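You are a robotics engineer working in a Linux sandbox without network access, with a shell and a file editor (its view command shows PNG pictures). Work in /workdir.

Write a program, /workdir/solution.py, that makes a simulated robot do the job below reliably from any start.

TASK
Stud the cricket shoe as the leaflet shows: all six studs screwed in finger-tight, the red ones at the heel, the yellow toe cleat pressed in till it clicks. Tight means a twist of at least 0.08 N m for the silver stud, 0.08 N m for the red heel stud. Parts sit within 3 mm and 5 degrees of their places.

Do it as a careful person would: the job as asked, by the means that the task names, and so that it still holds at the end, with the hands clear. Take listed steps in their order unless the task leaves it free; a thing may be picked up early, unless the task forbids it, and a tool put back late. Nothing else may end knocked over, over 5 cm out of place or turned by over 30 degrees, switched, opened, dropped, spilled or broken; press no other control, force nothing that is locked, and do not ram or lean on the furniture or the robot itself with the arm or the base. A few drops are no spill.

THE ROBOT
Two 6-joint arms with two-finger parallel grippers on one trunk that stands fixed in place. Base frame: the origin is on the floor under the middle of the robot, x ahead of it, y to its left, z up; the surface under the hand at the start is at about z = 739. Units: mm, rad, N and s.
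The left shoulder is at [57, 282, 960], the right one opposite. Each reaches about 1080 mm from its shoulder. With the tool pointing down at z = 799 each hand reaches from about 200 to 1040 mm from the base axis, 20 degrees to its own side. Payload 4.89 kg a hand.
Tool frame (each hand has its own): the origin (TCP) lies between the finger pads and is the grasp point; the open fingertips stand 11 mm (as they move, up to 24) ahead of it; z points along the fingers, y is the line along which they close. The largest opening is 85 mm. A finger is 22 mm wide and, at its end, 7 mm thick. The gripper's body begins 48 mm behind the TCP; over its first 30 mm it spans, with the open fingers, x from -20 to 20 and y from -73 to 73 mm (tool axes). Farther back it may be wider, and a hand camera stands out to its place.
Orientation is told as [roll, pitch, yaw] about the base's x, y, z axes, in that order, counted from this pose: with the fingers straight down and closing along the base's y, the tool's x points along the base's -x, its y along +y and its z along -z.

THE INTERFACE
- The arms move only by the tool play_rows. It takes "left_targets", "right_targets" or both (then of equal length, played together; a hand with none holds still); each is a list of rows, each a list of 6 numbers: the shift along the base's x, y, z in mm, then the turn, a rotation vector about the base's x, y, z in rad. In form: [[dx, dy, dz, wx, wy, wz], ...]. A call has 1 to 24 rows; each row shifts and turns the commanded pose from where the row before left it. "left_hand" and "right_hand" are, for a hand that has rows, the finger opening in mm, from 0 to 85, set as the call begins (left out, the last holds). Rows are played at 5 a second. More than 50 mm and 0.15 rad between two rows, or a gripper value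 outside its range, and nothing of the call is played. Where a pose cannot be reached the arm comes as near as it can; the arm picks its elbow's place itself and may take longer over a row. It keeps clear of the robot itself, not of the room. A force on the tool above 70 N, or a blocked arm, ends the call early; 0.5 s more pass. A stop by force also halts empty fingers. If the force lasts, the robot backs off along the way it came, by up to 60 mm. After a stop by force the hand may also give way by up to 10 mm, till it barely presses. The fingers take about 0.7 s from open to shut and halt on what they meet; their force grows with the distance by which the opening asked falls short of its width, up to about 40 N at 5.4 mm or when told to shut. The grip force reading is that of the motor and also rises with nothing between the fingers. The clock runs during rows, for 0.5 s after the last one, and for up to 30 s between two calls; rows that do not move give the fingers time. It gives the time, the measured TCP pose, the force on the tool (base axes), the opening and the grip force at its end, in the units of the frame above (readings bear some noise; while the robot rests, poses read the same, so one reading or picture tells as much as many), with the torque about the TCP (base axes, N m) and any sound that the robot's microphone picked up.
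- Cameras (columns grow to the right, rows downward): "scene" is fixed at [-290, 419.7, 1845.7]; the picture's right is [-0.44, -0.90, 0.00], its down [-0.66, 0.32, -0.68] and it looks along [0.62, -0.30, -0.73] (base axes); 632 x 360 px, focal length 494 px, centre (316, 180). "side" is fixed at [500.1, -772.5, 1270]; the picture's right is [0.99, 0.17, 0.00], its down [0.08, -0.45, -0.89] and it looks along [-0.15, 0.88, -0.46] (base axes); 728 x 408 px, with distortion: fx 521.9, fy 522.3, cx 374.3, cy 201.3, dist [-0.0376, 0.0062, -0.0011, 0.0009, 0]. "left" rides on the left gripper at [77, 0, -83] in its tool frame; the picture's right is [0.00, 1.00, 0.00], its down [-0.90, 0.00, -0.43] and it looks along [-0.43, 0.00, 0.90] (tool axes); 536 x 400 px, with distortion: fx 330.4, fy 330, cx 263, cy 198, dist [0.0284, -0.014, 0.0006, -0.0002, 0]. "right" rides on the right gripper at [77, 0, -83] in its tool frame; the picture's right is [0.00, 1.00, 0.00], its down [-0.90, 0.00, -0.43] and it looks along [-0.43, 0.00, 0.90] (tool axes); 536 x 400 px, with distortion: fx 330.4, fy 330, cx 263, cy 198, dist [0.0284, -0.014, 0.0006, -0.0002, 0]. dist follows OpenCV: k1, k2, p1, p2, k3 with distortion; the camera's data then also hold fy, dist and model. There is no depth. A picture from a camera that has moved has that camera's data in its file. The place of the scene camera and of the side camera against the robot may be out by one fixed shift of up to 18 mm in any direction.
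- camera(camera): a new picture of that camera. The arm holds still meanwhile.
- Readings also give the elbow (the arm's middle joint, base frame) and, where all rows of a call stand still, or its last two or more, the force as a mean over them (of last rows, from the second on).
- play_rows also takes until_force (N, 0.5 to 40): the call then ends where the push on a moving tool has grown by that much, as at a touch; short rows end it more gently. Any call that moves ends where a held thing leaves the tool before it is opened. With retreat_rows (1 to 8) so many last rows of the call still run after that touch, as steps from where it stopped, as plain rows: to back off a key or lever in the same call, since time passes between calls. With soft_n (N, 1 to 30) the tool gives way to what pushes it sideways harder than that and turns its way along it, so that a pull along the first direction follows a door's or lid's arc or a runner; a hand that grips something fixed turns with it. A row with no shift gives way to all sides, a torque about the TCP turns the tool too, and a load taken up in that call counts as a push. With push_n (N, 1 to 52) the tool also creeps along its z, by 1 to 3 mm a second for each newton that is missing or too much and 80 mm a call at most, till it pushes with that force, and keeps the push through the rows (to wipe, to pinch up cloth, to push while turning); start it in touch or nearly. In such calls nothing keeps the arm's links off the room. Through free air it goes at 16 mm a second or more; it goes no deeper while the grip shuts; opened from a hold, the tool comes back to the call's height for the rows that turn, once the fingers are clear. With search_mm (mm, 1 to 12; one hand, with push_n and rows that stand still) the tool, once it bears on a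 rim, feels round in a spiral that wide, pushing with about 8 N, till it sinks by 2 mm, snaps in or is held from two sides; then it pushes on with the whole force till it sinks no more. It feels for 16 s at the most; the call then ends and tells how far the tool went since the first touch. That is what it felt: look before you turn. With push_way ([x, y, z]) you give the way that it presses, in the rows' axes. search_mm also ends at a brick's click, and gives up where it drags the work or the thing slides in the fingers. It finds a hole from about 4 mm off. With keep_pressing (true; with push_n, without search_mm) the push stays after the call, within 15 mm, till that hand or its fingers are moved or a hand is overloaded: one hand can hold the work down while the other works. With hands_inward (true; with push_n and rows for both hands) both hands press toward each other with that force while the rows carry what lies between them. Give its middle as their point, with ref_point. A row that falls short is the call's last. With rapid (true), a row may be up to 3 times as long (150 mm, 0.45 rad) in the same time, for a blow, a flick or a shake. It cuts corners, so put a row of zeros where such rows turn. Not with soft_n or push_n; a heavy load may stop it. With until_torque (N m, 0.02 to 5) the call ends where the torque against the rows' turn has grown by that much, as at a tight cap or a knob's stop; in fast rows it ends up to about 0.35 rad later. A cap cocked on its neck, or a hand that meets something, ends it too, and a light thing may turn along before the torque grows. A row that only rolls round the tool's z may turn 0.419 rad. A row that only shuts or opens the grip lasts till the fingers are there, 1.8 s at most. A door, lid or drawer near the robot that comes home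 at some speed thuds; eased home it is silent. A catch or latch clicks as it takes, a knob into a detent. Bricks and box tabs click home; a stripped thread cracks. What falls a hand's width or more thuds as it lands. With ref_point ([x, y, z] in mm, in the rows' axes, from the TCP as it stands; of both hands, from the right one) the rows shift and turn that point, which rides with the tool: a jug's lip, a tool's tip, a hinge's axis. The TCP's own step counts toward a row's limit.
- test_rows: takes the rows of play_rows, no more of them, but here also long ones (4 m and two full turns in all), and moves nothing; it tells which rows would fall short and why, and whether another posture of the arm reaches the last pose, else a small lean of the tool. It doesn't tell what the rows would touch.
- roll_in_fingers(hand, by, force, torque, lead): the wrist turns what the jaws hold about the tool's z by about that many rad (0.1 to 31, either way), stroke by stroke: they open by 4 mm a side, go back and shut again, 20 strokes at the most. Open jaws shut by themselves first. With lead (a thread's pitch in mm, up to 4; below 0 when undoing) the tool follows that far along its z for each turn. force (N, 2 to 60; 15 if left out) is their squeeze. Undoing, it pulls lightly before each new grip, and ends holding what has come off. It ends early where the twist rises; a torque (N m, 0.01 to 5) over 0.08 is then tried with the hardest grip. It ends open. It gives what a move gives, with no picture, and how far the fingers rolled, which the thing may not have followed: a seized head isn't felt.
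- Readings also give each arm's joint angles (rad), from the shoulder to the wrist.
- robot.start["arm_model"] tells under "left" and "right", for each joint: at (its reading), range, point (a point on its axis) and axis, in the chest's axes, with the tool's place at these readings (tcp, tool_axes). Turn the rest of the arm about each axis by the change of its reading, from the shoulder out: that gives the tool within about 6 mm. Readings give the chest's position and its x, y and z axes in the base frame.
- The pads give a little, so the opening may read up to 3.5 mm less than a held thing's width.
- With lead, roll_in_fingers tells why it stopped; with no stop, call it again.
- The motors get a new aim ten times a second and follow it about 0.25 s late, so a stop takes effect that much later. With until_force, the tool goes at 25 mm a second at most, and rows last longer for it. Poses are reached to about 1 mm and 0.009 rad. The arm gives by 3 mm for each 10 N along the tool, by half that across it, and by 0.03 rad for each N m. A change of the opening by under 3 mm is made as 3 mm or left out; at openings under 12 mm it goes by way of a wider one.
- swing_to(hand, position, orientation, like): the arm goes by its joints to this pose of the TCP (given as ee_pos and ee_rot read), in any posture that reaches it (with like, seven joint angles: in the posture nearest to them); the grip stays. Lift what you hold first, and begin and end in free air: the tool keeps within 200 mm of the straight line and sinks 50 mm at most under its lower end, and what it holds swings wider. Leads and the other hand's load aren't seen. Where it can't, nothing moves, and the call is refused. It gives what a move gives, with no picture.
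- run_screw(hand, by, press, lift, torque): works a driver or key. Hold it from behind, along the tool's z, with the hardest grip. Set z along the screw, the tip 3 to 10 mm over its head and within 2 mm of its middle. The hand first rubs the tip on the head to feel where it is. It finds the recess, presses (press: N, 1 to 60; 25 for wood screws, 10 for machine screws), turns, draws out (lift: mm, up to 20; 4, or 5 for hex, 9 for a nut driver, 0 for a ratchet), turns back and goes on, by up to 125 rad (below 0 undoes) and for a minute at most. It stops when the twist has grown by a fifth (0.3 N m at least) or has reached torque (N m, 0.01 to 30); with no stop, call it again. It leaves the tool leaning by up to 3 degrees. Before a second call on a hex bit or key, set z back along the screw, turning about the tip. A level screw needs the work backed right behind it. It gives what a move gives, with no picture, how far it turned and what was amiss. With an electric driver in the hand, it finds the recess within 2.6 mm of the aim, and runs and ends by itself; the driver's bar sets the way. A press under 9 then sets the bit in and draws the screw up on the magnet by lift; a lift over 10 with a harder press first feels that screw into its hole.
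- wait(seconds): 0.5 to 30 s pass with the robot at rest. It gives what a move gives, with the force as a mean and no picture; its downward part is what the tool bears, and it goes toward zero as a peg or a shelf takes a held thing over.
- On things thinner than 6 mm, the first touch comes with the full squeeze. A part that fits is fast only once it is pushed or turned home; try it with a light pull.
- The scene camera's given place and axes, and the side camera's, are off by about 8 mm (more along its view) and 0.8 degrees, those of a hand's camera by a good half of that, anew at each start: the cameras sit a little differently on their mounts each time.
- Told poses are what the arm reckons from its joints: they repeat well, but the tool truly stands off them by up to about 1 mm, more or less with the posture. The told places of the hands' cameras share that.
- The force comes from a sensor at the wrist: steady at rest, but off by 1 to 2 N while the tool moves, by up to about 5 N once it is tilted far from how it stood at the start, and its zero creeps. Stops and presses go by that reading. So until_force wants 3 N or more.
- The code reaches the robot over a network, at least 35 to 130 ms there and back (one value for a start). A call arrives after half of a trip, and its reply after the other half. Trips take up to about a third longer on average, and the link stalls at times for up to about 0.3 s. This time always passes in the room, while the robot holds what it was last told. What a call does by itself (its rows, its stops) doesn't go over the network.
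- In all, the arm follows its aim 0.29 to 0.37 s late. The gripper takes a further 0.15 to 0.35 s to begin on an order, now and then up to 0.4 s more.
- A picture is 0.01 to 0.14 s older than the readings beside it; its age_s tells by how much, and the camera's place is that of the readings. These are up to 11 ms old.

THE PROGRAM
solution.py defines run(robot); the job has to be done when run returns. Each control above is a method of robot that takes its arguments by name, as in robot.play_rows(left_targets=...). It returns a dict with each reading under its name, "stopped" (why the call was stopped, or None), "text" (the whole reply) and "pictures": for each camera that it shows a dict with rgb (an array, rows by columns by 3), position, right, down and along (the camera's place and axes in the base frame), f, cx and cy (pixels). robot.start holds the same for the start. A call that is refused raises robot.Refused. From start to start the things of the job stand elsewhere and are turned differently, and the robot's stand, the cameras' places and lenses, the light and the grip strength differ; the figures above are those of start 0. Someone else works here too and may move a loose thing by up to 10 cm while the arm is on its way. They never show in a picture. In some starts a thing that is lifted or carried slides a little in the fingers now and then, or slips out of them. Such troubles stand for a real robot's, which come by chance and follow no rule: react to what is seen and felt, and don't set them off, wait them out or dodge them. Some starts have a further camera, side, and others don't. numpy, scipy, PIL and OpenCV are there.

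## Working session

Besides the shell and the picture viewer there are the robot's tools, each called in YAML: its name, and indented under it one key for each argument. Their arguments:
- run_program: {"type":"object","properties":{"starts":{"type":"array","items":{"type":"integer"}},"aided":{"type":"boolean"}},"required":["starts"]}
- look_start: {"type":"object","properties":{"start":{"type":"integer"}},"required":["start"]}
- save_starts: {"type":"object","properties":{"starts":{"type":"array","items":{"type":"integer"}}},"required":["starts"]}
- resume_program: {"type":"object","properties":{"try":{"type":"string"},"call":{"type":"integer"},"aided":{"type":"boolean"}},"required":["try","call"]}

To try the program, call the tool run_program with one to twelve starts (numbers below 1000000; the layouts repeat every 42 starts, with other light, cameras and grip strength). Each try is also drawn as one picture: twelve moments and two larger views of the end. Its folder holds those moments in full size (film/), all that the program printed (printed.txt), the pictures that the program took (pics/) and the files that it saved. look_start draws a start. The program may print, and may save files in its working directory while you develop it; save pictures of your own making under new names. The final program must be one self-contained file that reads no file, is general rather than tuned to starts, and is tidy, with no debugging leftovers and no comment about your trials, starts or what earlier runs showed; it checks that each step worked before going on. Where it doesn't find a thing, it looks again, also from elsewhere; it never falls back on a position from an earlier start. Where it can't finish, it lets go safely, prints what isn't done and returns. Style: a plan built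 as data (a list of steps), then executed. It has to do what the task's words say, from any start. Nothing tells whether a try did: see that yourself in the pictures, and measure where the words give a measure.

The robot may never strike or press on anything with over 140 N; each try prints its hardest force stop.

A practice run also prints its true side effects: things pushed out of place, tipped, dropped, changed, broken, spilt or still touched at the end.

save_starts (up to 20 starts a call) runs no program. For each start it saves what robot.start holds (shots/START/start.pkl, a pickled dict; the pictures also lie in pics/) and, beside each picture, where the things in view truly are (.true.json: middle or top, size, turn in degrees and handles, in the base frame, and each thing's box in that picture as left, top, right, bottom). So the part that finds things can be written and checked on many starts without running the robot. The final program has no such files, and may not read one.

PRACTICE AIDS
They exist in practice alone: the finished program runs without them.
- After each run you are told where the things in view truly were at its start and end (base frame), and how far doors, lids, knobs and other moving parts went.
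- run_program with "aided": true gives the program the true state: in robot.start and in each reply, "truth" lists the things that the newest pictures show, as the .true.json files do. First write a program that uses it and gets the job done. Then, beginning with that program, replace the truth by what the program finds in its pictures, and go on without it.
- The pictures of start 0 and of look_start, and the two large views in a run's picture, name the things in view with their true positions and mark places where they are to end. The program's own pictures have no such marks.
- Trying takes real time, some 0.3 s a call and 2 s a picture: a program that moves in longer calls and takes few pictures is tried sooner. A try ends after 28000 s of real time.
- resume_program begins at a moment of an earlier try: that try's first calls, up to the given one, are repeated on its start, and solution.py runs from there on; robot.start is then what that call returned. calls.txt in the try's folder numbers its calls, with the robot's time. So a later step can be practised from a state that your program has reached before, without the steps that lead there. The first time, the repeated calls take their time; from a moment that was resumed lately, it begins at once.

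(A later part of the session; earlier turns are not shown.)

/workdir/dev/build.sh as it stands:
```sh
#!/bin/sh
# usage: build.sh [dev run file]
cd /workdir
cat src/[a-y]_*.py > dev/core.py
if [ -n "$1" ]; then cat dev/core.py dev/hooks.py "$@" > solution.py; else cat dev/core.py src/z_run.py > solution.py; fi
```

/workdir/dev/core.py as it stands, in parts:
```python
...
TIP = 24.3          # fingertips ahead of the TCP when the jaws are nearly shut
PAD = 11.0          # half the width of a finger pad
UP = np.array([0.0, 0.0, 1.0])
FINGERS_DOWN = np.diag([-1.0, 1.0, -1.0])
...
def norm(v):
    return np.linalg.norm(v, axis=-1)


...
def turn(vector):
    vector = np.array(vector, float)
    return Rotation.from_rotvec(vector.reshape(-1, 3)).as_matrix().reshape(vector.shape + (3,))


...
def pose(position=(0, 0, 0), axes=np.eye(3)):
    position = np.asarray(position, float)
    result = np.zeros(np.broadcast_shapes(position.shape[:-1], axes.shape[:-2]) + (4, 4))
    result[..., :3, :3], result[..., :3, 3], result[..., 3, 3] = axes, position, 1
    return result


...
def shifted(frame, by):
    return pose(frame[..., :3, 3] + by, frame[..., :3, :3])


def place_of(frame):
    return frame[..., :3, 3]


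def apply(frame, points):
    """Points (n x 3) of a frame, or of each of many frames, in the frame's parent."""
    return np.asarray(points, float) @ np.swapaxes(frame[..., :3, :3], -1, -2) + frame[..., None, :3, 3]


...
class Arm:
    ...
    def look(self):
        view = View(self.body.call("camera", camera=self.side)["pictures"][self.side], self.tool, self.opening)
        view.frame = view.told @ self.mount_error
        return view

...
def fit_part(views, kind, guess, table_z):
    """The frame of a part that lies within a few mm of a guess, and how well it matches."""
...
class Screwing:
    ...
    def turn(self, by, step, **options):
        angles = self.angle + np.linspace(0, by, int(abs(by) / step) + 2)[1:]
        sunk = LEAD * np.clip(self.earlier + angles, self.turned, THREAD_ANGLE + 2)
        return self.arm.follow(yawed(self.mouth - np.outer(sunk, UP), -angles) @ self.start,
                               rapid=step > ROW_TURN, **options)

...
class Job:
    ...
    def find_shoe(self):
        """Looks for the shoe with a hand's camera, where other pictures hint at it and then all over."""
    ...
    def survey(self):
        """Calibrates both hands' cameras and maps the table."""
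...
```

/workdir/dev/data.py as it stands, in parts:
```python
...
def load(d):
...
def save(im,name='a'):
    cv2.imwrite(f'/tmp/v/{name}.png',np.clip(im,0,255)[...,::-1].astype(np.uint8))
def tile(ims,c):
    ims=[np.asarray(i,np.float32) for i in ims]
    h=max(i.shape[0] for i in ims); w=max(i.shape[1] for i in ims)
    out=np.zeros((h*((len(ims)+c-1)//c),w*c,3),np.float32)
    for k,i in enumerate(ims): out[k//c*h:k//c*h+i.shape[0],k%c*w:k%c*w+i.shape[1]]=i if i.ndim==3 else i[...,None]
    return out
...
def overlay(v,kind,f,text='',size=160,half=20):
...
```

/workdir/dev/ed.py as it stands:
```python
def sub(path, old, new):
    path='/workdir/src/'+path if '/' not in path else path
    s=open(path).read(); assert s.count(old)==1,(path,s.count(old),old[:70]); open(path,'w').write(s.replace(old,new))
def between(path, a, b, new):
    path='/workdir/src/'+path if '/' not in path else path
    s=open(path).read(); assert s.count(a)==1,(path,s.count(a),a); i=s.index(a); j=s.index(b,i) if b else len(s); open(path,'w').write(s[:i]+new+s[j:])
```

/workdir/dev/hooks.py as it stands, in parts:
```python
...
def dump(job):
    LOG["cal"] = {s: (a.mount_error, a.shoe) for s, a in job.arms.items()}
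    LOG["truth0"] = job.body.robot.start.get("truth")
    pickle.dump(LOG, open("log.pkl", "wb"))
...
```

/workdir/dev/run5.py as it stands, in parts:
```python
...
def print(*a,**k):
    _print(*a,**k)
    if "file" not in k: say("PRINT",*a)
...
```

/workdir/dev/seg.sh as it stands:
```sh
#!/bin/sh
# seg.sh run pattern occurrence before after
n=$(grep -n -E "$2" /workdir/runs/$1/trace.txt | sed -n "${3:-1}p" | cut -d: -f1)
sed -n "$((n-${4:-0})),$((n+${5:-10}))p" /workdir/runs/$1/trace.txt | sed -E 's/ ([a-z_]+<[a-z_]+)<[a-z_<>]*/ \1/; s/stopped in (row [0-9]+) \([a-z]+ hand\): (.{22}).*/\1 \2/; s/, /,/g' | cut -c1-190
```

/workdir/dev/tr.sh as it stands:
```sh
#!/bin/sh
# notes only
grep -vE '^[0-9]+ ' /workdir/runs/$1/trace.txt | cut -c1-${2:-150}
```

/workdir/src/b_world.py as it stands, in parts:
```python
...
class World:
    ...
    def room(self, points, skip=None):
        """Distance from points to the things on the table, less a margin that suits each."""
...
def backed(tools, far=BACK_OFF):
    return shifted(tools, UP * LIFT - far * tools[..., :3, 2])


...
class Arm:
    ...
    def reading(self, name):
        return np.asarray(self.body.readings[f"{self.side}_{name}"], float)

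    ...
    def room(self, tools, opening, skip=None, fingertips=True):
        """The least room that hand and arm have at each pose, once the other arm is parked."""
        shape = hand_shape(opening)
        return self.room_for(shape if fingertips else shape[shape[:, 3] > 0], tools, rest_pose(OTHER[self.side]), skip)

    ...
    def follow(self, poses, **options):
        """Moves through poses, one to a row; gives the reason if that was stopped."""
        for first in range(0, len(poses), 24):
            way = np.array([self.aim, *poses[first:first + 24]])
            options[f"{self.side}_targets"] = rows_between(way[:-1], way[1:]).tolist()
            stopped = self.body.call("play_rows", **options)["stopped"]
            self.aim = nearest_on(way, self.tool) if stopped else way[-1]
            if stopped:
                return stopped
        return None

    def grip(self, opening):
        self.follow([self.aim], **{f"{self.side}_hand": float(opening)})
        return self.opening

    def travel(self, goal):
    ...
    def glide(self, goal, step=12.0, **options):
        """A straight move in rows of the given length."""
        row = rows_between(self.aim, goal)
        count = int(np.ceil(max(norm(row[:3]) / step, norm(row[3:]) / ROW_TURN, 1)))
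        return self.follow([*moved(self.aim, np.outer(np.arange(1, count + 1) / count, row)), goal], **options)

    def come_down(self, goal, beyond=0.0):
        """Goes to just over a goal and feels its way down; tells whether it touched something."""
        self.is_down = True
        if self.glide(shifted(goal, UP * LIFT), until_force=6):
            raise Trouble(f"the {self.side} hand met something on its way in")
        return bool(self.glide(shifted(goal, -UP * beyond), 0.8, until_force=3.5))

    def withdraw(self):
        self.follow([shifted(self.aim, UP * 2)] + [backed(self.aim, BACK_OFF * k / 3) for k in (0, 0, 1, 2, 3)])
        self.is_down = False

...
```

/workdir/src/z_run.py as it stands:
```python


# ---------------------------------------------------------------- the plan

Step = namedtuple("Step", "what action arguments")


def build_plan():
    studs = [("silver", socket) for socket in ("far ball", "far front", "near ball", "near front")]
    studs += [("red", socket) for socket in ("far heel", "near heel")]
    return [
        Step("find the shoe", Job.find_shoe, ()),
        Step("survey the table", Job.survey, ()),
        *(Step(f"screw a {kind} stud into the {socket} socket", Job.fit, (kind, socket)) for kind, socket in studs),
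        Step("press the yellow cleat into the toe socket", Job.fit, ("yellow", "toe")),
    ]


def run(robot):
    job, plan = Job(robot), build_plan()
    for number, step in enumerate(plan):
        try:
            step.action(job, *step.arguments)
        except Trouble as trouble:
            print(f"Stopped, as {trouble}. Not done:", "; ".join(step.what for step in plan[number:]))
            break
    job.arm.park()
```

```bash
cd /workdir && dev/seg.sh 017_start8 "missed" 1 10 0; echo;  dev/tr.sh 017_start8 | grep -A3 missed;  dev/tr.sh 017_start9 | grep -B4 -A2 -E "missed|has moved"; echo; dev/tr.sh 017_start25 | grep -B4 -A2 -E "missed|has moved"; dev/seg.sh 017_start25 OFFER 1 3 10
```

```text
PICK left lean 40 put lean 60 to tilt 0 cost -1.4 open 28 [224.3  -89.84   7.75]
58 111.3 r travel<park 15 [390.3,-499.0,1199.9] [0.004,-0.002,0.002] F [0.2,-0.3,0.2] Tz 0.0 w 28.4 0.0
59 113.2 l grip<take 1 [390.0,499.5,1199.4] [0.004,0.002,-0.002] F [0.3,0.1,0.0] Tz -0.01 w 28.1 0.0
60 119.0 l travel<take 24 [732.1,-252.5,798.3] [0.0,-0.688,-1.044] F [-0.4,0.1,1.6] Tz 0.02 w 28.1 0.0
61 119.9 l travel<take 1 [732.2,-252.3,798.3] [0.0,-0.69,-1.044] F [-0.5,0.3,1.4] Tz 0.01 w 28.1 0.0
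62 camera left view 23
   > track silver shift(tool) [-0.57  0.07 -0.29] match 0.40 at [ 5.76  1.08 64.88]
63 122.4 l glide<come_down 4 [744.0,-271.6,771.8] [0.0,-0.688,-1.044] F [0.5,0.6,0.7] Tz -0.08 w 28.1 0.1
64 125.3 l glide<come_down 11 [743.9,-271.4,764.5] [0.0,-0.689,-1.044] F [0.8,0.4,1.6] Tz -0.08 w 28.1 0.1
65 126.8 l grip<take 1 [743.2,-271.2,767.8] [0.0,-0.693,-1.045] F [-1.8,2.7,6.8] Tz -0.12 w 0.0 20.3
PRINT far ball: the fingers missed the silver part

PRINT far ball: the fingers missed the silver part
   > fit_part silver [720.38 142.09 748.67] tilt 2 match 0.58 off guess [ 2.05 -1.3   1.83]
   TRUE silver [720.0, 142.0, 747.0] yaw -96.0 tilt 0 [737.0, 756.0]
PICK right lean 0 put lean 0 to tilt 0 cost -5.7 open 27 [-202.54  -86.07   11.83]
   > track silver shift(tool) [-0.51  0.24 -0.24] match 0.33 at [ 7.72  0.81 64.78]
   TRUE silver [345.0, 136.0, 789.0] yaw 0.0 tilt 99 [778.0, 799.0]
   > track silver shift(tool) [ 0.   0.1 -0. ] match 0.43 at [ 2.25 -0.   23.7 ]
PRINT far ball: the right hand did not get to its aim: None
PRINT far ball: the silver part has moved
   > fit_part silver [357.16 124.76 754.6 ] tilt 177 match 0.47 off guess [ 0.64 -2.36 -0.94]
   TRUE silver [357.0, 125.0, 755.0] yaw 3.0 tilt 180 [746.0, 765.0]
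--
   > fit_part silver [433.5   84.52 753.86] tilt 99 match 0.35 off guess [ 0.06 -0.23 -1.68]
   TRUE silver [435.0, 85.0, 754.0] yaw -78.0 tilt 99 [740.0, 767.0]
PICK left lean 39 put lean 60 to tilt 0 cost -1.1 open 28 [-215.76  -91.95    8.32]
   > track silver shift(tool) [0.28 0.4  0.15] match 0.28 at [ 4.66 -0.8  65.1 ]
PRINT far ball: the fingers missed the silver part
   > fit_part silver [ 333.65 -136.7   757.73] tilt 2 match 0.62 off guess [-0.53  0.72  2.19]
   TRUE silver [334.0, -137.0, 755.0] yaw 82.0 tilt 0 [746.0, 765.0]

   TRUE silver [629.0, 142.0, 795.0] yaw -90.0 tilt 0 [785.0, 805.0]
   > track silver shift(tool) [-1.07  0.08 -0.81] match 0.32 at [ 0.09 -0.   23.32]
PRINT far ball: the left hand met something on its way in
   > track silver shift(tool) [ 0.22 -0.29  0.18] match 0.32 at [-0.98  0.08 22.51]
PRINT far ball: the silver part has moved
   > fit_part silver [775.31 -42.19 756.66] tilt 2 match 0.57 off guess [-1.26  1.48  2.06]
   TRUE silver [775.0, -42.0, 754.0] yaw -46.0 tilt 0 [745.0, 764.0]
   > track silver shift(tool) [0.16 0.1  0.11] match 0.34 at [ 0.14 -0.   23.77]
71 137.6 l glide<come_down 3 [966.3,71.6,958.0] [-0.004,-0.431,0.176] F [-0.2,0.8,0.4] Tz -0.07 w 14.8 35.8
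72 140.3 l glide<come_down 23 [966.3,72.2,951.9] [-0.004,-0.431,0.176] F [0.1,0.5,0.2] Tz -0.05 w 14.8 35.6 row 10 the force on the tool 
OFFER socket shift [ 0.09 -0.37  0.02] tip [1.13 0.5  1.76] pulled [ 1.   0.6 -0. ]
   TRUE silver [975.0,73.0,927.0] yaw 161.0 tilt 1 [917.0,937.0]
73 142.8 l turn<run 9 [969.1,79.8,950.4] [-0.007,-0.431,-0.873] F [-1.5,-2.3,-1.6] Tz -0.08 w 14.8 35.7
74 143.8 l holds<run 2 [969.1,79.7,950.4] [-0.004,-0.43,-0.876] F [-0.8,-2.1,-1.9] Tz -0.07 w 14.8 36.0
75 145.7 l holds<run 6 [969.1,79.7,950.5] [-0.004,-0.426,-0.876] F [-3.0,-2.9,-6.0] Tz -0.11 w 14.8 36.0
76 147.1 l glide<holds 3 [969.0,79.7,950.5] [-0.002,-0.428,-0.876] F [-1.8,-1.6,-1.7] Tz -0.07 w 14.8 35.7
77 148.3 l grip<reach_back 1 [969.5,80.7,951.7] [-0.002,-0.429,-0.876] F [-0.1,0.7,0.1] Tz -0.05 w 24.5 0.0
78 150.0 l turn<reach_back 5 [966.9,72.2,952.0] [-0.005,-0.429,0.175] F [-0.6,0.7,0.4] Tz -0.08 w 24.8 0.0
79 151.3 l grip<shut 1 [966.8,72.0,951.5] [-0.005,-0.428,0.174] F [0.0,-0.3,0.6] Tz -0.09 w 14.8 36.3
80 153.3 l turn<run 5 [969.6,79.2,951.5] [-0.005,-0.433,-0.872] F [0.9,-3.7,0.1] Tz -0.08 w 14.8 35.4
81 154.8 l grip<reach_back 1 [969.6,79.2,951.5] [-0.007,-0.433,-0.873] F [-0.2,0.7,0.2] Tz -0.05 w 24.5 0.1
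```

```bash
cd /workdir && python3 - <<'EOF'
import sys; sys.path.insert(0,'dev')
from ed import *
sub('b_world.py','''            options[f"{self.side}_targets"]''','''            way[:, :3, 3] = place_of(way).round(1)      # the robot takes shifts in tenths of a mm
            options[f"{self.side}_targets"]''')
EOF
cat > dev/run4.py <<'EOF'
def run(robot):
    job=Job(robot); job.find_shoe(); job.survey(); a=job.arm; a.grip(17); z0=job.world.table_z; print('table',z0)
    for yaw,leans in ((0,(0,-10,-20,-30,-40,-50,-58)),(np.pi*.8,(0,20,35,45))):
        for l in np.radians(leans):
            R=turn(UP*yaw)@turn((0,l,0))@FINGERS_DOWN; tip=np.array([705,-25,z0+PAD*abs(np.sin(l))]); g=pose(tip-R[:,2]*TIP,R)
            if a.room(np.array([shifted(g,UP)]),17)[0]<0: print('skip',end=' '); continue
            a.travel(backed(g,20)); a.come_down(g,6); a.glide(shifted(a.aim,-1.5*UP)); T=a.tool
            print('%.0f: corner z %.2f F %.1f w %.1f;'%(np.degrees(l),apply(T,[(PAD,0,TIP),(-PAD,0,TIP)])[:,2].min(),a.reading('force')[2],a.opening),end=' '); a.withdraw()
EOF
sh dev/build.sh dev/run4.py
```

```text
(no output)
```

run_program:
  starts: [8]
  aided: true

```text
start 8: the program ran to its end; ended at 143 s after 73 calls; force stops 0; side effects: none; picture: runs/019_start8/film.png
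truly, at the start (base frame, mm): silver stud middle [720.0, 142.0, 747.0], turned -96.0 degrees; silver stud middle [648.0, -51.0, 747.0], turned 149.0 degrees; silver stud middle [708.0, -124.0, 745.0], turned -90.0 degrees; silver stud middle [619.0, -255.0, 745.0], turned 100.0 degrees; red heel stud middle [741.0, 99.0, 745.0], turned -119.0 degrees; red heel stud middle [750.0, -159.0, 745.0], turned -175.0 degrees; yellow toe cleat middle [733.0, 1.0, 744.0], turned 141.0 degrees; orange nozzle middle [692.0, 268.0, 781.0], turned -87.0 degrees
truly, at the end (base frame, mm): silver stud middle [720.0, 142.0, 747.0], turned -96.0 degrees; silver stud middle [648.0, -51.0, 747.0], turned 149.0 degrees; silver stud middle [708.0, -124.0, 745.0], turned -90.0 degrees; silver stud middle [619.0, -255.0, 745.0], turned 100.0 degrees; red heel stud middle [741.0, 99.0, 745.0], turned -119.0 degrees; red heel stud middle [750.0, -159.0, 745.0], turned -175.0 degrees; yellow toe cleat middle [733.0, 1.0, 744.0], turned 141.0 degrees; short stud block middle [666.0, 74.0, 746.0], turned -85.0 degrees; long stud block middle [665.0, -169.0, 746.0], turned -70.0 degrees; orange nozzle middle [692.0, 268.0, 781.0], turned -87.0 degrees; stud leaflet middle [1017.0, 17.0, 869.0], turned -89.0 degrees; short air duct middle [863.0, 283.0, 770.0], turned -82.0 degrees; orange nozzle middle [730.0, 346.0, 781.0], turned -87.0 degrees; black riser middle [776.0, -358.0, 758.0], turned -81.0 degrees; orange clamp knob middle [687.0, -376.0, 745.0], turned -85.0 degrees; long air duct middle [857.0, 352.0, 797.0], turned -82.0 degrees
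table 736.7375747001918
skip -10: corner z 736.56 F 3.1 w 17.3; -20: corner z 736.50 F 4.7 w 17.3; -30: corner z 736.45 F 3.3 w 16.9; -40: corner z 736.55 F 4.6 w 17.3; -50: corner z 736.76 F 2.9 w 16.9; skip skip 20: corner z 736.51 F 3.2 w 17.3; 35: corner z 736.71 F 5.6 w 17.3; 45: corner z 736.84 F 3.9 w 16.9;
```

```bash
cd /workdir && dev/tr.sh 017_start8 | grep -B11 missed | cut -c1-120; cd dev; python3 - <<'EOF'
from data import *
import re
ims=[]
for s in (8,9):
    d='/workdir/runs/017_start%d'%s; L,V=load(d); t=open(d+'/trace.txt').read(); t=t[:t.index('missed')]; n=int(re.findall(r'view (\d+)',t)[-1])
    c=np.array(re.findall(r'fit_part silver \[(.*?)\]',t)[-1].split(),float)
    f,sc=fit_part(V[n-3:n],'silver',c,L['cal']['right'][1][2,3])
    ims+=[overlay(v,'silver',f,size=240) for v in V[n-3:n+1]]
save(tile(ims,4))
EOF
```

```text
===== far ball 54.5
   > fit_part silver [ 620.83 -254.5   744.5 ] tilt 98 match 0.41 off guess [ 0.21 -0.52 -2.34]
   TRUE silver [619.0, -255.0, 745.0] yaw 100.0 tilt 99 [732.0, 758.0]
PICK right lean 21 put lean 21 to tilt 99 cost -7.0 open 28 [ 184.54 -217.84    7.66]
   > track silver shift(tool) [0.14 0.16 0.07] match 0.41 at [-3.23  0.23 64.51]
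   TRUE silver [630.0, -251.0, 786.0] yaw 100.0 tilt 99 [773.0, 800.0]
   > track silver shift(tool) [ 0.08 -0.1   0.06] match 0.42 at [ 0.21 -0.   21.51]
   > fit_part silver [ 751.66 -283.62  744.6 ] tilt 99 match 0.40 off guess [ 0.18 -0.28 -2.25]
   TRUE silver [753.0, -285.0, 745.0] yaw -155.0 tilt 99 [732.0, 758.0]
PICK left lean 40 put lean 60 to tilt 0 cost -1.4 open 28 [224.3  -89.84   7.75]
   > track silver shift(tool) [-0.57  0.07 -0.29] match 0.40 at [ 5.76  1.08 64.88]
PRINT far ball: the fingers missed the silver part
```

View /tmp/v/a.png

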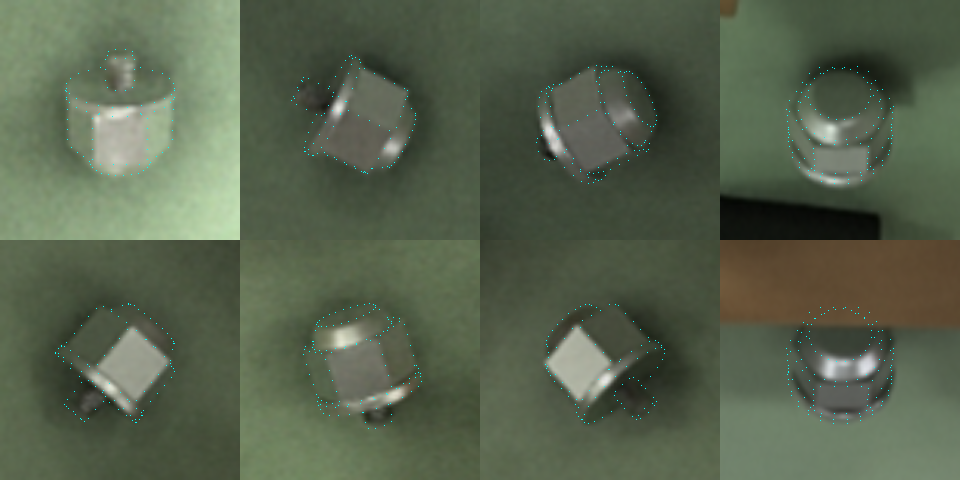

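```bash
cd /workdir && cat > dev/run4.py <<'EOF'
def run(robot):
    job=Job(robot); a=job.arms['left']; c=np.array([752,-284,745.])
    def tr(): t=min(job.body.truth,key=lambda t:norm(t['centre']-c)); print(a.opening,a.reading('gripper_force'),a.reading('force'),place_of(a.tool),t['centre'],t['yaw'],t['tilt'],t['foot_top_z'])
    a.look(); tr()
    for w in (19.5,16.4,13.3,0): a.grip(w); a.look(); tr()
    dump(job)
EOF
sh dev/build.sh dev/run4.py
```

```text
(no output)
```

resume_program:
  try: "017_start8"
  call: 64
  aided: true

```text
start 8: the program ran to its end; ended at 131 s after 9 calls; force stops 0; side effects: stud is still touched; picture: runs/020_start8/film.png
truly, at the start (base frame, mm): silver stud middle [720.0, 142.0, 747.0], turned -96.0 degrees; silver stud middle [648.0, -51.0, 747.0], turned 149.0 degrees; silver stud middle [708.0, -124.0, 745.0], turned -90.0 degrees; silver stud middle [619.0, -255.0, 745.0], turned 100.0 degrees; red heel stud middle [741.0, 99.0, 745.0], turned -119.0 degrees; red heel stud middle [750.0, -159.0, 745.0], turned -175.0 degrees; yellow toe cleat middle [733.0, 1.0, 744.0], turned 141.0 degrees; orange nozzle middle [692.0, 268.0, 781.0], turned -87.0 degrees
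truly, at the end (base frame, mm): silver stud middle [720.0, 142.0, 747.0], turned -96.0 degrees; silver stud middle [648.0, -51.0, 747.0], turned 149.0 degrees; silver stud middle [708.0, -124.0, 745.0], turned -90.0 degrees; silver stud middle [757.0, -293.0, 745.0], turned -124.0 degrees; red heel stud middle [741.0, 99.0, 745.0], turned -119.0 degrees; red heel stud middle [750.0, -159.0, 745.0], turned -175.0 degrees; yellow toe cleat middle [733.0, 1.0, 744.0], turned 141.0 degrees; black riser middle [776.0, -358.0, 758.0], turned -81.0 degrees; orange clamp knob middle [687.0, -376.0, 745.0], turned -85.0 degrees; long stud block middle [665.0, -169.0, 746.0], turned -70.0 degrees; dark side brush middle [898.0, -382.0, 753.0], turned -85.0 degrees; flat tread brush middle [709.0, -504.0, 757.0], turned -87.0 degrees; boot brush base middle [881.0, -584.0, 786.0], turned -85.0 degrees; short stud block middle [666.0, 74.0, 746.0], turned -85.0 degrees; stud leaflet middle [1017.0, 17.0, 869.0], turned -89.0 degrees
28.1 0.1 [0.8 0.4 1.6] [ 743.8 -271.4  764.6] [753.0, -285.0, 745.0] -155.0 99 [732.0, 758.0]
19.1 0.0 [0.8 0.2 1.5] [ 743.7 -271.4  764.5] [753.0, -285.0, 745.0] -155.0 99 [732.0, 758.0]
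16.9 1.4 [0.6 0.2 1.4] [ 743.7 -271.4  764.6] [752.0, -286.0, 745.0] -153.0 98 [732.0, 758.0]
15.1 16.9 [0.7 0.3 3.9] [ 743.6 -271.4  765.6] [753.0, -287.0, 745.0] -141.0 95 [734.0, 757.0]
0.0 14.4 [-1.8  3.8  7.9] [ 743.5 -270.6  767.1] [757.0, -293.0, 745.0] -124.0 98 [732.0, 758.0]
```

```bash
cd /workdir/dev; python3 - <<'EOF'
from data import *
L,V=load('/workdir/runs/020_start8')
save(tile([cv2.resize(v.rgb[205:305,215:315],None,fx=2.4,fy=2.4,interpolation=cv2.INTER_CUBIC)*1.6 for v in V],5))
EOF
```

```text
(no output)
```

View /tmp/v/a.png

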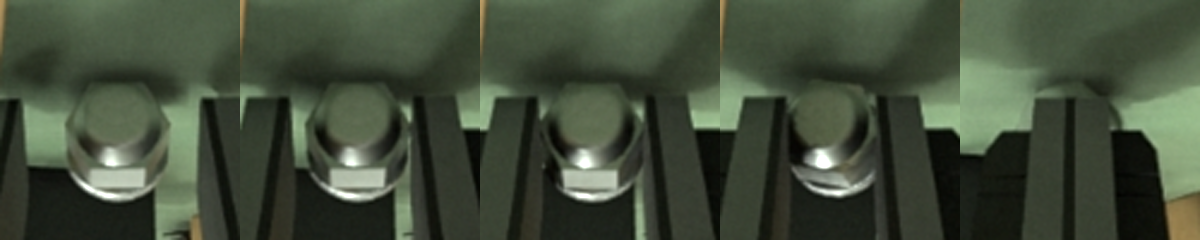

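```bash
cd /workdir && ls && ls dev src && wc -l src/*.py && cat src/a_base.py
```

```text
dev
pics
runs
shots
solution.py
src
start0
dev:
ba0.py
build.sh
core.py
data.py
ed.py
hooks.py
lib0.py
mk_close.py
mock.py
mont.py
run1.py
run2.py
run3.py
run4.py
run5.py
seg.sh
shoes.py
t_cal.py
t_cal2.py
t_col.py
t_col2.py
t_dims.py
t_fing.py
t_plan.py
t_pose.py
t_sur.py
tr.sh

src:
a_base.py
b_world.py
c_shoe.py
d_survey.py
e_pose.py
f_plan.py
g_fasten.py
h_job.py
z_run.py
  250 src/a_base.py
  381 src/b_world.py
   91 src/c_shoe.py
  170 src/d_survey.py
  166 src/e_pose.py
  164 src/f_plan.py
  104 src/g_fasten.py
  236 src/h_job.py
   27 src/z_run.py
 1589 total
"""Stud a cricket shoe: screw in four silver and two red studs, then press in the toe cleat.

Everything is found with the hand cameras, which are first calibrated on the shoe's sockets.
A part that lies on its side is stood up before it is fitted. Lengths are in mm, angles in
rad, and a pose is a 4 x 4 matrix in the base frame.
"""
import heapq
from collections import namedtuple
from dataclasses import dataclass
from functools import lru_cache
from itertools import combinations, permutations, product

import cv2
import numpy as np
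from scipy import ndimage
from scipy.optimize import least_squares
from scipy.spatial.transform import Rotation
from scipy.stats import theilslopes

# ---------------------------------------------------------------- shapes of the things

# The shoe's frame lies on the table under the middle of the sockets, with x toward the toe.
SOCKETS = {
    "near ball": (6.99, -29.44), "far ball": (6.41, 31.45),
    "near front": (54.91, -27.0), "far front": (54.38, 26.93),
    "near heel": (-109.87, -23.63), "far heel": (-110.33, 22.34),
    "toe": (97.52, -0.64),
}
SOCKET_HEIGHT = 172.0
SOCKET_POINTS = np.array([(*xy, SOCKET_HEIGHT) for xy in SOCKETS.values()])
SHANK_PATCH = (-51.0, 1.0)
# Along the shoe: x, half the width, height of the underside.
SHOE_SECTIONS = np.array([(-153, 8, 110), (-145, 26, 80), (-125, 40, 50), (-100, 44, 45),
                          (-40, 44, 45), (0, 50, 65), (40, 53, 90), (80, 46, 105),
                          (105, 31, 112), (121, 10, 120)], float)
STAND_PLATE = ((-65.5, 0.0), (160.0, 100.0, 11.0))
PLATE_BOLTS = [(x, y, 13.0) for x in (-65.0, 65.0) for y in (-36.0, 36.0)]
BLOCK_LENGTHS, BLOCK_WIDTH, BLOCK_HEIGHT, HOLE_PITCH = (175.0, 130.0), 44.0, 18.0, 45.0
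TALLEST_THING, LEAFLET_SLOPE = 275.0, 2.1
ROUGH_TABLE_Z = 739.0

# A part is a stack of pieces, each (from, to, radius there, radius here), measured from the
# tip of its stem. A stud's third piece is six-sided, with that radius at its corners.
Shape = namedtuple("Shape", "pieces threaded resting_tilts")
STUD_BASE = [(0, 5.5, 2.3, 2.3), (5.5, 7, 8.85, 8.85), (7, 16, 8.66, 8.66)]
SHAPES = {
    "silver": Shape(np.array(STUD_BASE + [(16, 19.3, 6.8, 5)]), True, np.radians([0, 37, 99, 127, 180])),
    "red": Shape(np.array(STUD_BASE + [(16, 24.3, 6.7, 4.7)]), True, np.radians([0, 37, 99, 113, 180])),
    "yellow": Shape(np.array([(0, 5, 2.4, 2.4), (5, 14.8, 7.3, 7.3), (14.8, 18, 7.3, 4.9)]), False,
                    np.radians([0, 43, 90, 126, 180])),
}
WAIST = 11.5        # from the tip of a part's stem to where it is held

TIP = 24.3          # fingertips ahead of the TCP when the jaws are nearly shut
PAD = 11.0          # half the width of a finger pad
UP = np.array([0.0, 0.0, 1.0])
FINGERS_DOWN = np.diag([-1.0, 1.0, -1.0])


class Trouble(Exception):
    """A step did not go as planned; it may be tried again."""


# ---------------------------------------------------------------- geometry

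def norm(v):
    return np.linalg.norm(v, axis=-1)


def unit(v):
    return v / np.maximum(norm(v), 1e-9)[..., None]


def dot(a, b):
    return np.sum(a * b, axis=-1)


def wrap(angle, period=2 * np.pi):
    return (angle + period / 2) % period - period / 2


def heading(angle):
    return np.stack([np.cos(angle), np.sin(angle), np.zeros_like(angle)], axis=-1)


def grid(*axes):
    """All combinations of the axes' values, one to a row."""
    return np.stack(np.meshgrid(*axes, indexing="ij"), axis=-1).reshape(-1, len(axes)).astype(float)


def square(half, step):
    """Rows and columns of level points around the origin."""
    offsets = np.arange(-half, half + step / 2, step)
    return grid(offsets, offsets, [0]).reshape(len(offsets), len(offsets), 3)


def turn(vector):
    vector = np.array(vector, float)
    return Rotation.from_rotvec(vector.reshape(-1, 3)).as_matrix().reshape(vector.shape + (3,))


def turn_between(start, end):
    """Rotation vectors, in base axes, that take poses `start` to poses `end`."""
    return Rotation.from_matrix(end[..., :3, :3] @ np.swapaxes(start[..., :3, :3], -1, -2)).as_rotvec()


def swing(start, end):
    """The smallest rotation vector that takes one direction to another."""
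    axis = np.cross(start, end)
    return unit(axis) * np.arctan2(norm(axis), dot(start, end))[..., None]


def pose(position=(0, 0, 0), axes=np.eye(3)):
    position = np.asarray(position, float)
    result = np.zeros(np.broadcast_shapes(position.shape[:-1], axes.shape[:-2]) + (4, 4))
    result[..., :3, :3], result[..., :3, 3], result[..., 3, 3] = axes, position, 1
    return result


def yawed(position, yaw):
    return pose(position, turn(np.multiply.outer(yaw, UP)))


def shifted(frame, by):
    return pose(frame[..., :3, 3] + by, frame[..., :3, :3])


def place_of(frame):
    return frame[..., :3, 3]


def apply(frame, points):
    """Points (n x 3) of a frame, or of each of many frames, in the frame's parent."""
    return np.asarray(points, float) @ np.swapaxes(frame[..., :3, :3], -1, -2) + frame[..., None, :3, 3]


def within(frame, points):
    """Points of the parent as seen in one frame."""
    return (points - frame[:3, 3]) @ frame[:3, :3]


def box_distance(frame, size, points):
    """Distance from points to a box that stands on its frame's origin."""
    excess = np.abs(within(frame, points) - UP * size[2] / 2) - np.asarray(size) / 2
    return norm(np.maximum(excess, 0)) + np.minimum(excess.max(axis=-1), 0)


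def outline_distance(frame, size, points):
    """The same as seen from above."""
    excess = np.abs(within(frame, points)[..., :2]) - np.asarray(size[:2]) / 2
    return norm(np.maximum(excess, 0)) + np.minimum(excess.max(axis=-1), 0)


# ---------------------------------------------------------------- the robot's own shape

ARM_BASE = np.array([60.0, -420.0, 960.0])      # of the right arm; the left is its mirror image
UPPER_ARM, FOREARM, WRIST_OFFSET, WRIST_LINK, TOOL_LENGTH = 425.0, 392.0, 134.0, 100.0, 242.0
JOINT_RANGE = np.array([(-2.0, 2.0), (-1.3, 1.85), (0.16, 2.7), (0.3, 4.3), (0.3, 2.53), (-2.98, 2.98)])
JOINT_RESERVE = np.array([0.1, 0.1, 0.12, 0.1, 0.03, 0.12])
LINK_RADII = np.array([58, 60, 60, 48, 48, 50, 75, 75, 62, 80], float)
TRUNK = [(pose((60, 0, 700)), (230, 1080, 100)), (pose((-35, 0, 700)), (80, 80, 700)),
         (pose((0, 0, 1380)), (200, 260, 200)),
         (pose((60, 420, 700)), (150, 150, 340)), (pose((60, -420, 700)), (150, 150, 340))]
CAMERA_MOUNT = pose((77.0, 0, -82.6), turn((0, -0.4445, 0)) @ turn((0, 0, np.pi / 2)))
# Straight edges of the wide open fingers that their camera sees against the background.
FINGER_EDGES = np.array([np.multiply(ends, (1, sign, 1)) for sign in (1, -1) for ends in (
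    [(-5, 42.6, 11.35), (5, 42.6, 11.35)], [(-11, 42.6, -14), (-11, 42.6, 2)], [(9.6, 44.2, 9.6), (9.6, 47.8, 9.6)])])


def mirror(side):
    return np.array([1.0, 1.0 if side == "right" else -1.0, 1.0])


def solve_arm(side, tools):
    """For tool poses: joint angles, centres of balls that cover the links, and reachability."""
    flip = mirror(side)
    x, z = tools[..., :3, 0] * flip, tools[..., :3, 2] * flip
    wrist = place_of(tools) * flip - TOOL_LENGTH * z - ARM_BASE
    radius = np.maximum(norm(wrist[..., :2]), WRIST_OFFSET)
    pan = np.arctan2(wrist[..., 1], wrist[..., 0]) - np.arcsin(WRIST_OFFSET / radius)
    ahead, aside = heading(pan), heading(pan + np.pi / 2)
    link = unit(np.cross(z, aside))
    bend = wrist - WRIST_LINK * link
    out, high = dot(bend, ahead), bend[..., 2]
    elbow = np.arccos(np.clip((out ** 2 + high ** 2 - UPPER_ARM ** 2 - FOREARM ** 2)
                              / (2 * UPPER_ARM * FOREARM), -1, 1))
    lift = np.arctan2(out, high) - np.arctan2(FOREARM * np.sin(elbow), UPPER_ARM + FOREARM * np.cos(elbow))
    joints = np.stack([pan, lift, elbow, lift + elbow + np.arctan2(link[..., 2], dot(link, ahead)),
                       np.arccos(np.clip(dot(z, aside), -1, 1)),
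                       np.arctan2(dot(np.cross(x, link), z), -dot(link, x))], axis=-1)
    knee = UPPER_ARM * (np.sin(lift)[..., None] * ahead + np.cos(lift)[..., None] * UP)
    end, offset = bend - 127 * aside, WRIST_OFFSET * aside
    balls = [wrist, bend] + [end + (knee - end) * t for t in (0, 0.25, 0.5, 0.75, 1)]
    balls += [knee + offset, knee / 2 + offset, offset]
    reachable = np.all((joints > JOINT_RANGE[:, 0]) & (joints < JOINT_RANGE[:, 1]), axis=-1) & (radius > 220)
    return joints, (np.stack(balls, axis=-2) + ARM_BASE) * flip, reachable


def hand_shape(opening):
    """Balls (x, y, z, radius) in the tool frame that cover the hand; the fingertips are points."""
    half = opening / 2
    tip = TIP - np.interp(opening, (18, 30, 50, 85), (0, 0.8, 3.3, 13.3))
    finger = [(x, half + y, tip - z, 0) for x, y, z in
              product(np.linspace(-PAD, PAD, 5), (0, 7), (0, 6, 13, 21, 30))]
    finger += [(x, half + 13.5, tip - z, 0) for x, z in product((-7.5, 0, 7.5), (5, 13, 21, 30))]
    finger += [(0, half + 8, tip - 48, 18), (0, half + 24, tip - 50, 12), (0, half / 2 + 43, -50, 13),
               (0, 60 + half / 6, -73, 13), (0, half / 2 + 10, -48, 21), (0, 22, -78, 26)]
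    body = [(0, 0, -122, 45), (0, 0, -155, 43), (0, 0, -195, 45), (-43, 0, -95, 24),
            (-43, 0, -113, 24), (81, 0, -102, 24), (55, 0, -118, 14)]
    return np.vstack([finger, np.multiply(finger, (1, -1, 1, 1)), body])


# ---------------------------------------------------------------- pictures

class View:
    """A picture together with its camera's lens and pose."""

    def __init__(self, picture, tool=None, opening=None):
        self.rgb = np.asarray(picture["rgb"], np.float32)
        self.lens = np.array([[picture["f"], 0, picture["cx"]],
                              [0, picture.get("fy", picture["f"]), picture["cy"]], [0, 0, 1]])
        self.distortion = np.array(picture.get("dist", np.zeros(5)), float)
        axes = np.array([picture["right"], picture["down"], picture["along"]], float).T
        self.told = pose(picture["position"], Rotation.from_matrix(axes).as_matrix())
        self.frame = self.told
        self.tool, self.opening = tool, opening

    def project(self, points, frame=None):
        local = within(self.frame if frame is None else frame, points)
        depth = np.maximum(local[..., 2], 1.0)
        x, y = np.clip(local[..., 0] / depth, -1.3, 1.3), np.clip(local[..., 1] / depth, -1.3, 1.3)
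        k1, k2, p1, p2, k3 = self.distortion
        r2 = x * x + y * y
        gain = 1 + r2 * (k1 + r2 * (k2 + r2 * k3)) + 2 * (p1 * y + p2 * x)
        return np.stack([self.lens[0, 0] * (x * gain + p2 * r2) + self.lens[0, 2],
                         self.lens[1, 1] * (y * gain + p1 * r2) + self.lens[1, 2]], axis=-1)

    def rays(self, pixels):
        pixels = np.array(pixels, float).reshape(-1, 1, 2)
        flat = cv2.undistortPoints(pixels, self.lens, self.distortion).reshape(-1, 2)
        return unit(np.c_[flat, np.ones(len(flat))] @ self.frame[:3, :3].T)

    def on_level(self, pixels, z):
        rays, eye = self.rays(pixels), place_of(self.frame)
        return eye + rays * ((z - eye[2]) / np.minimum(rays[:, 2], -1e-3))[:, None]

    def sample(self, image, points):
        """Values of an image made from this picture at points (rows x columns x 3); 0 outside."""
        return cv2.remap(np.asarray(image, np.float32), self.project(points).astype(np.float32),
                         None, cv2.INTER_LINEAR)
```

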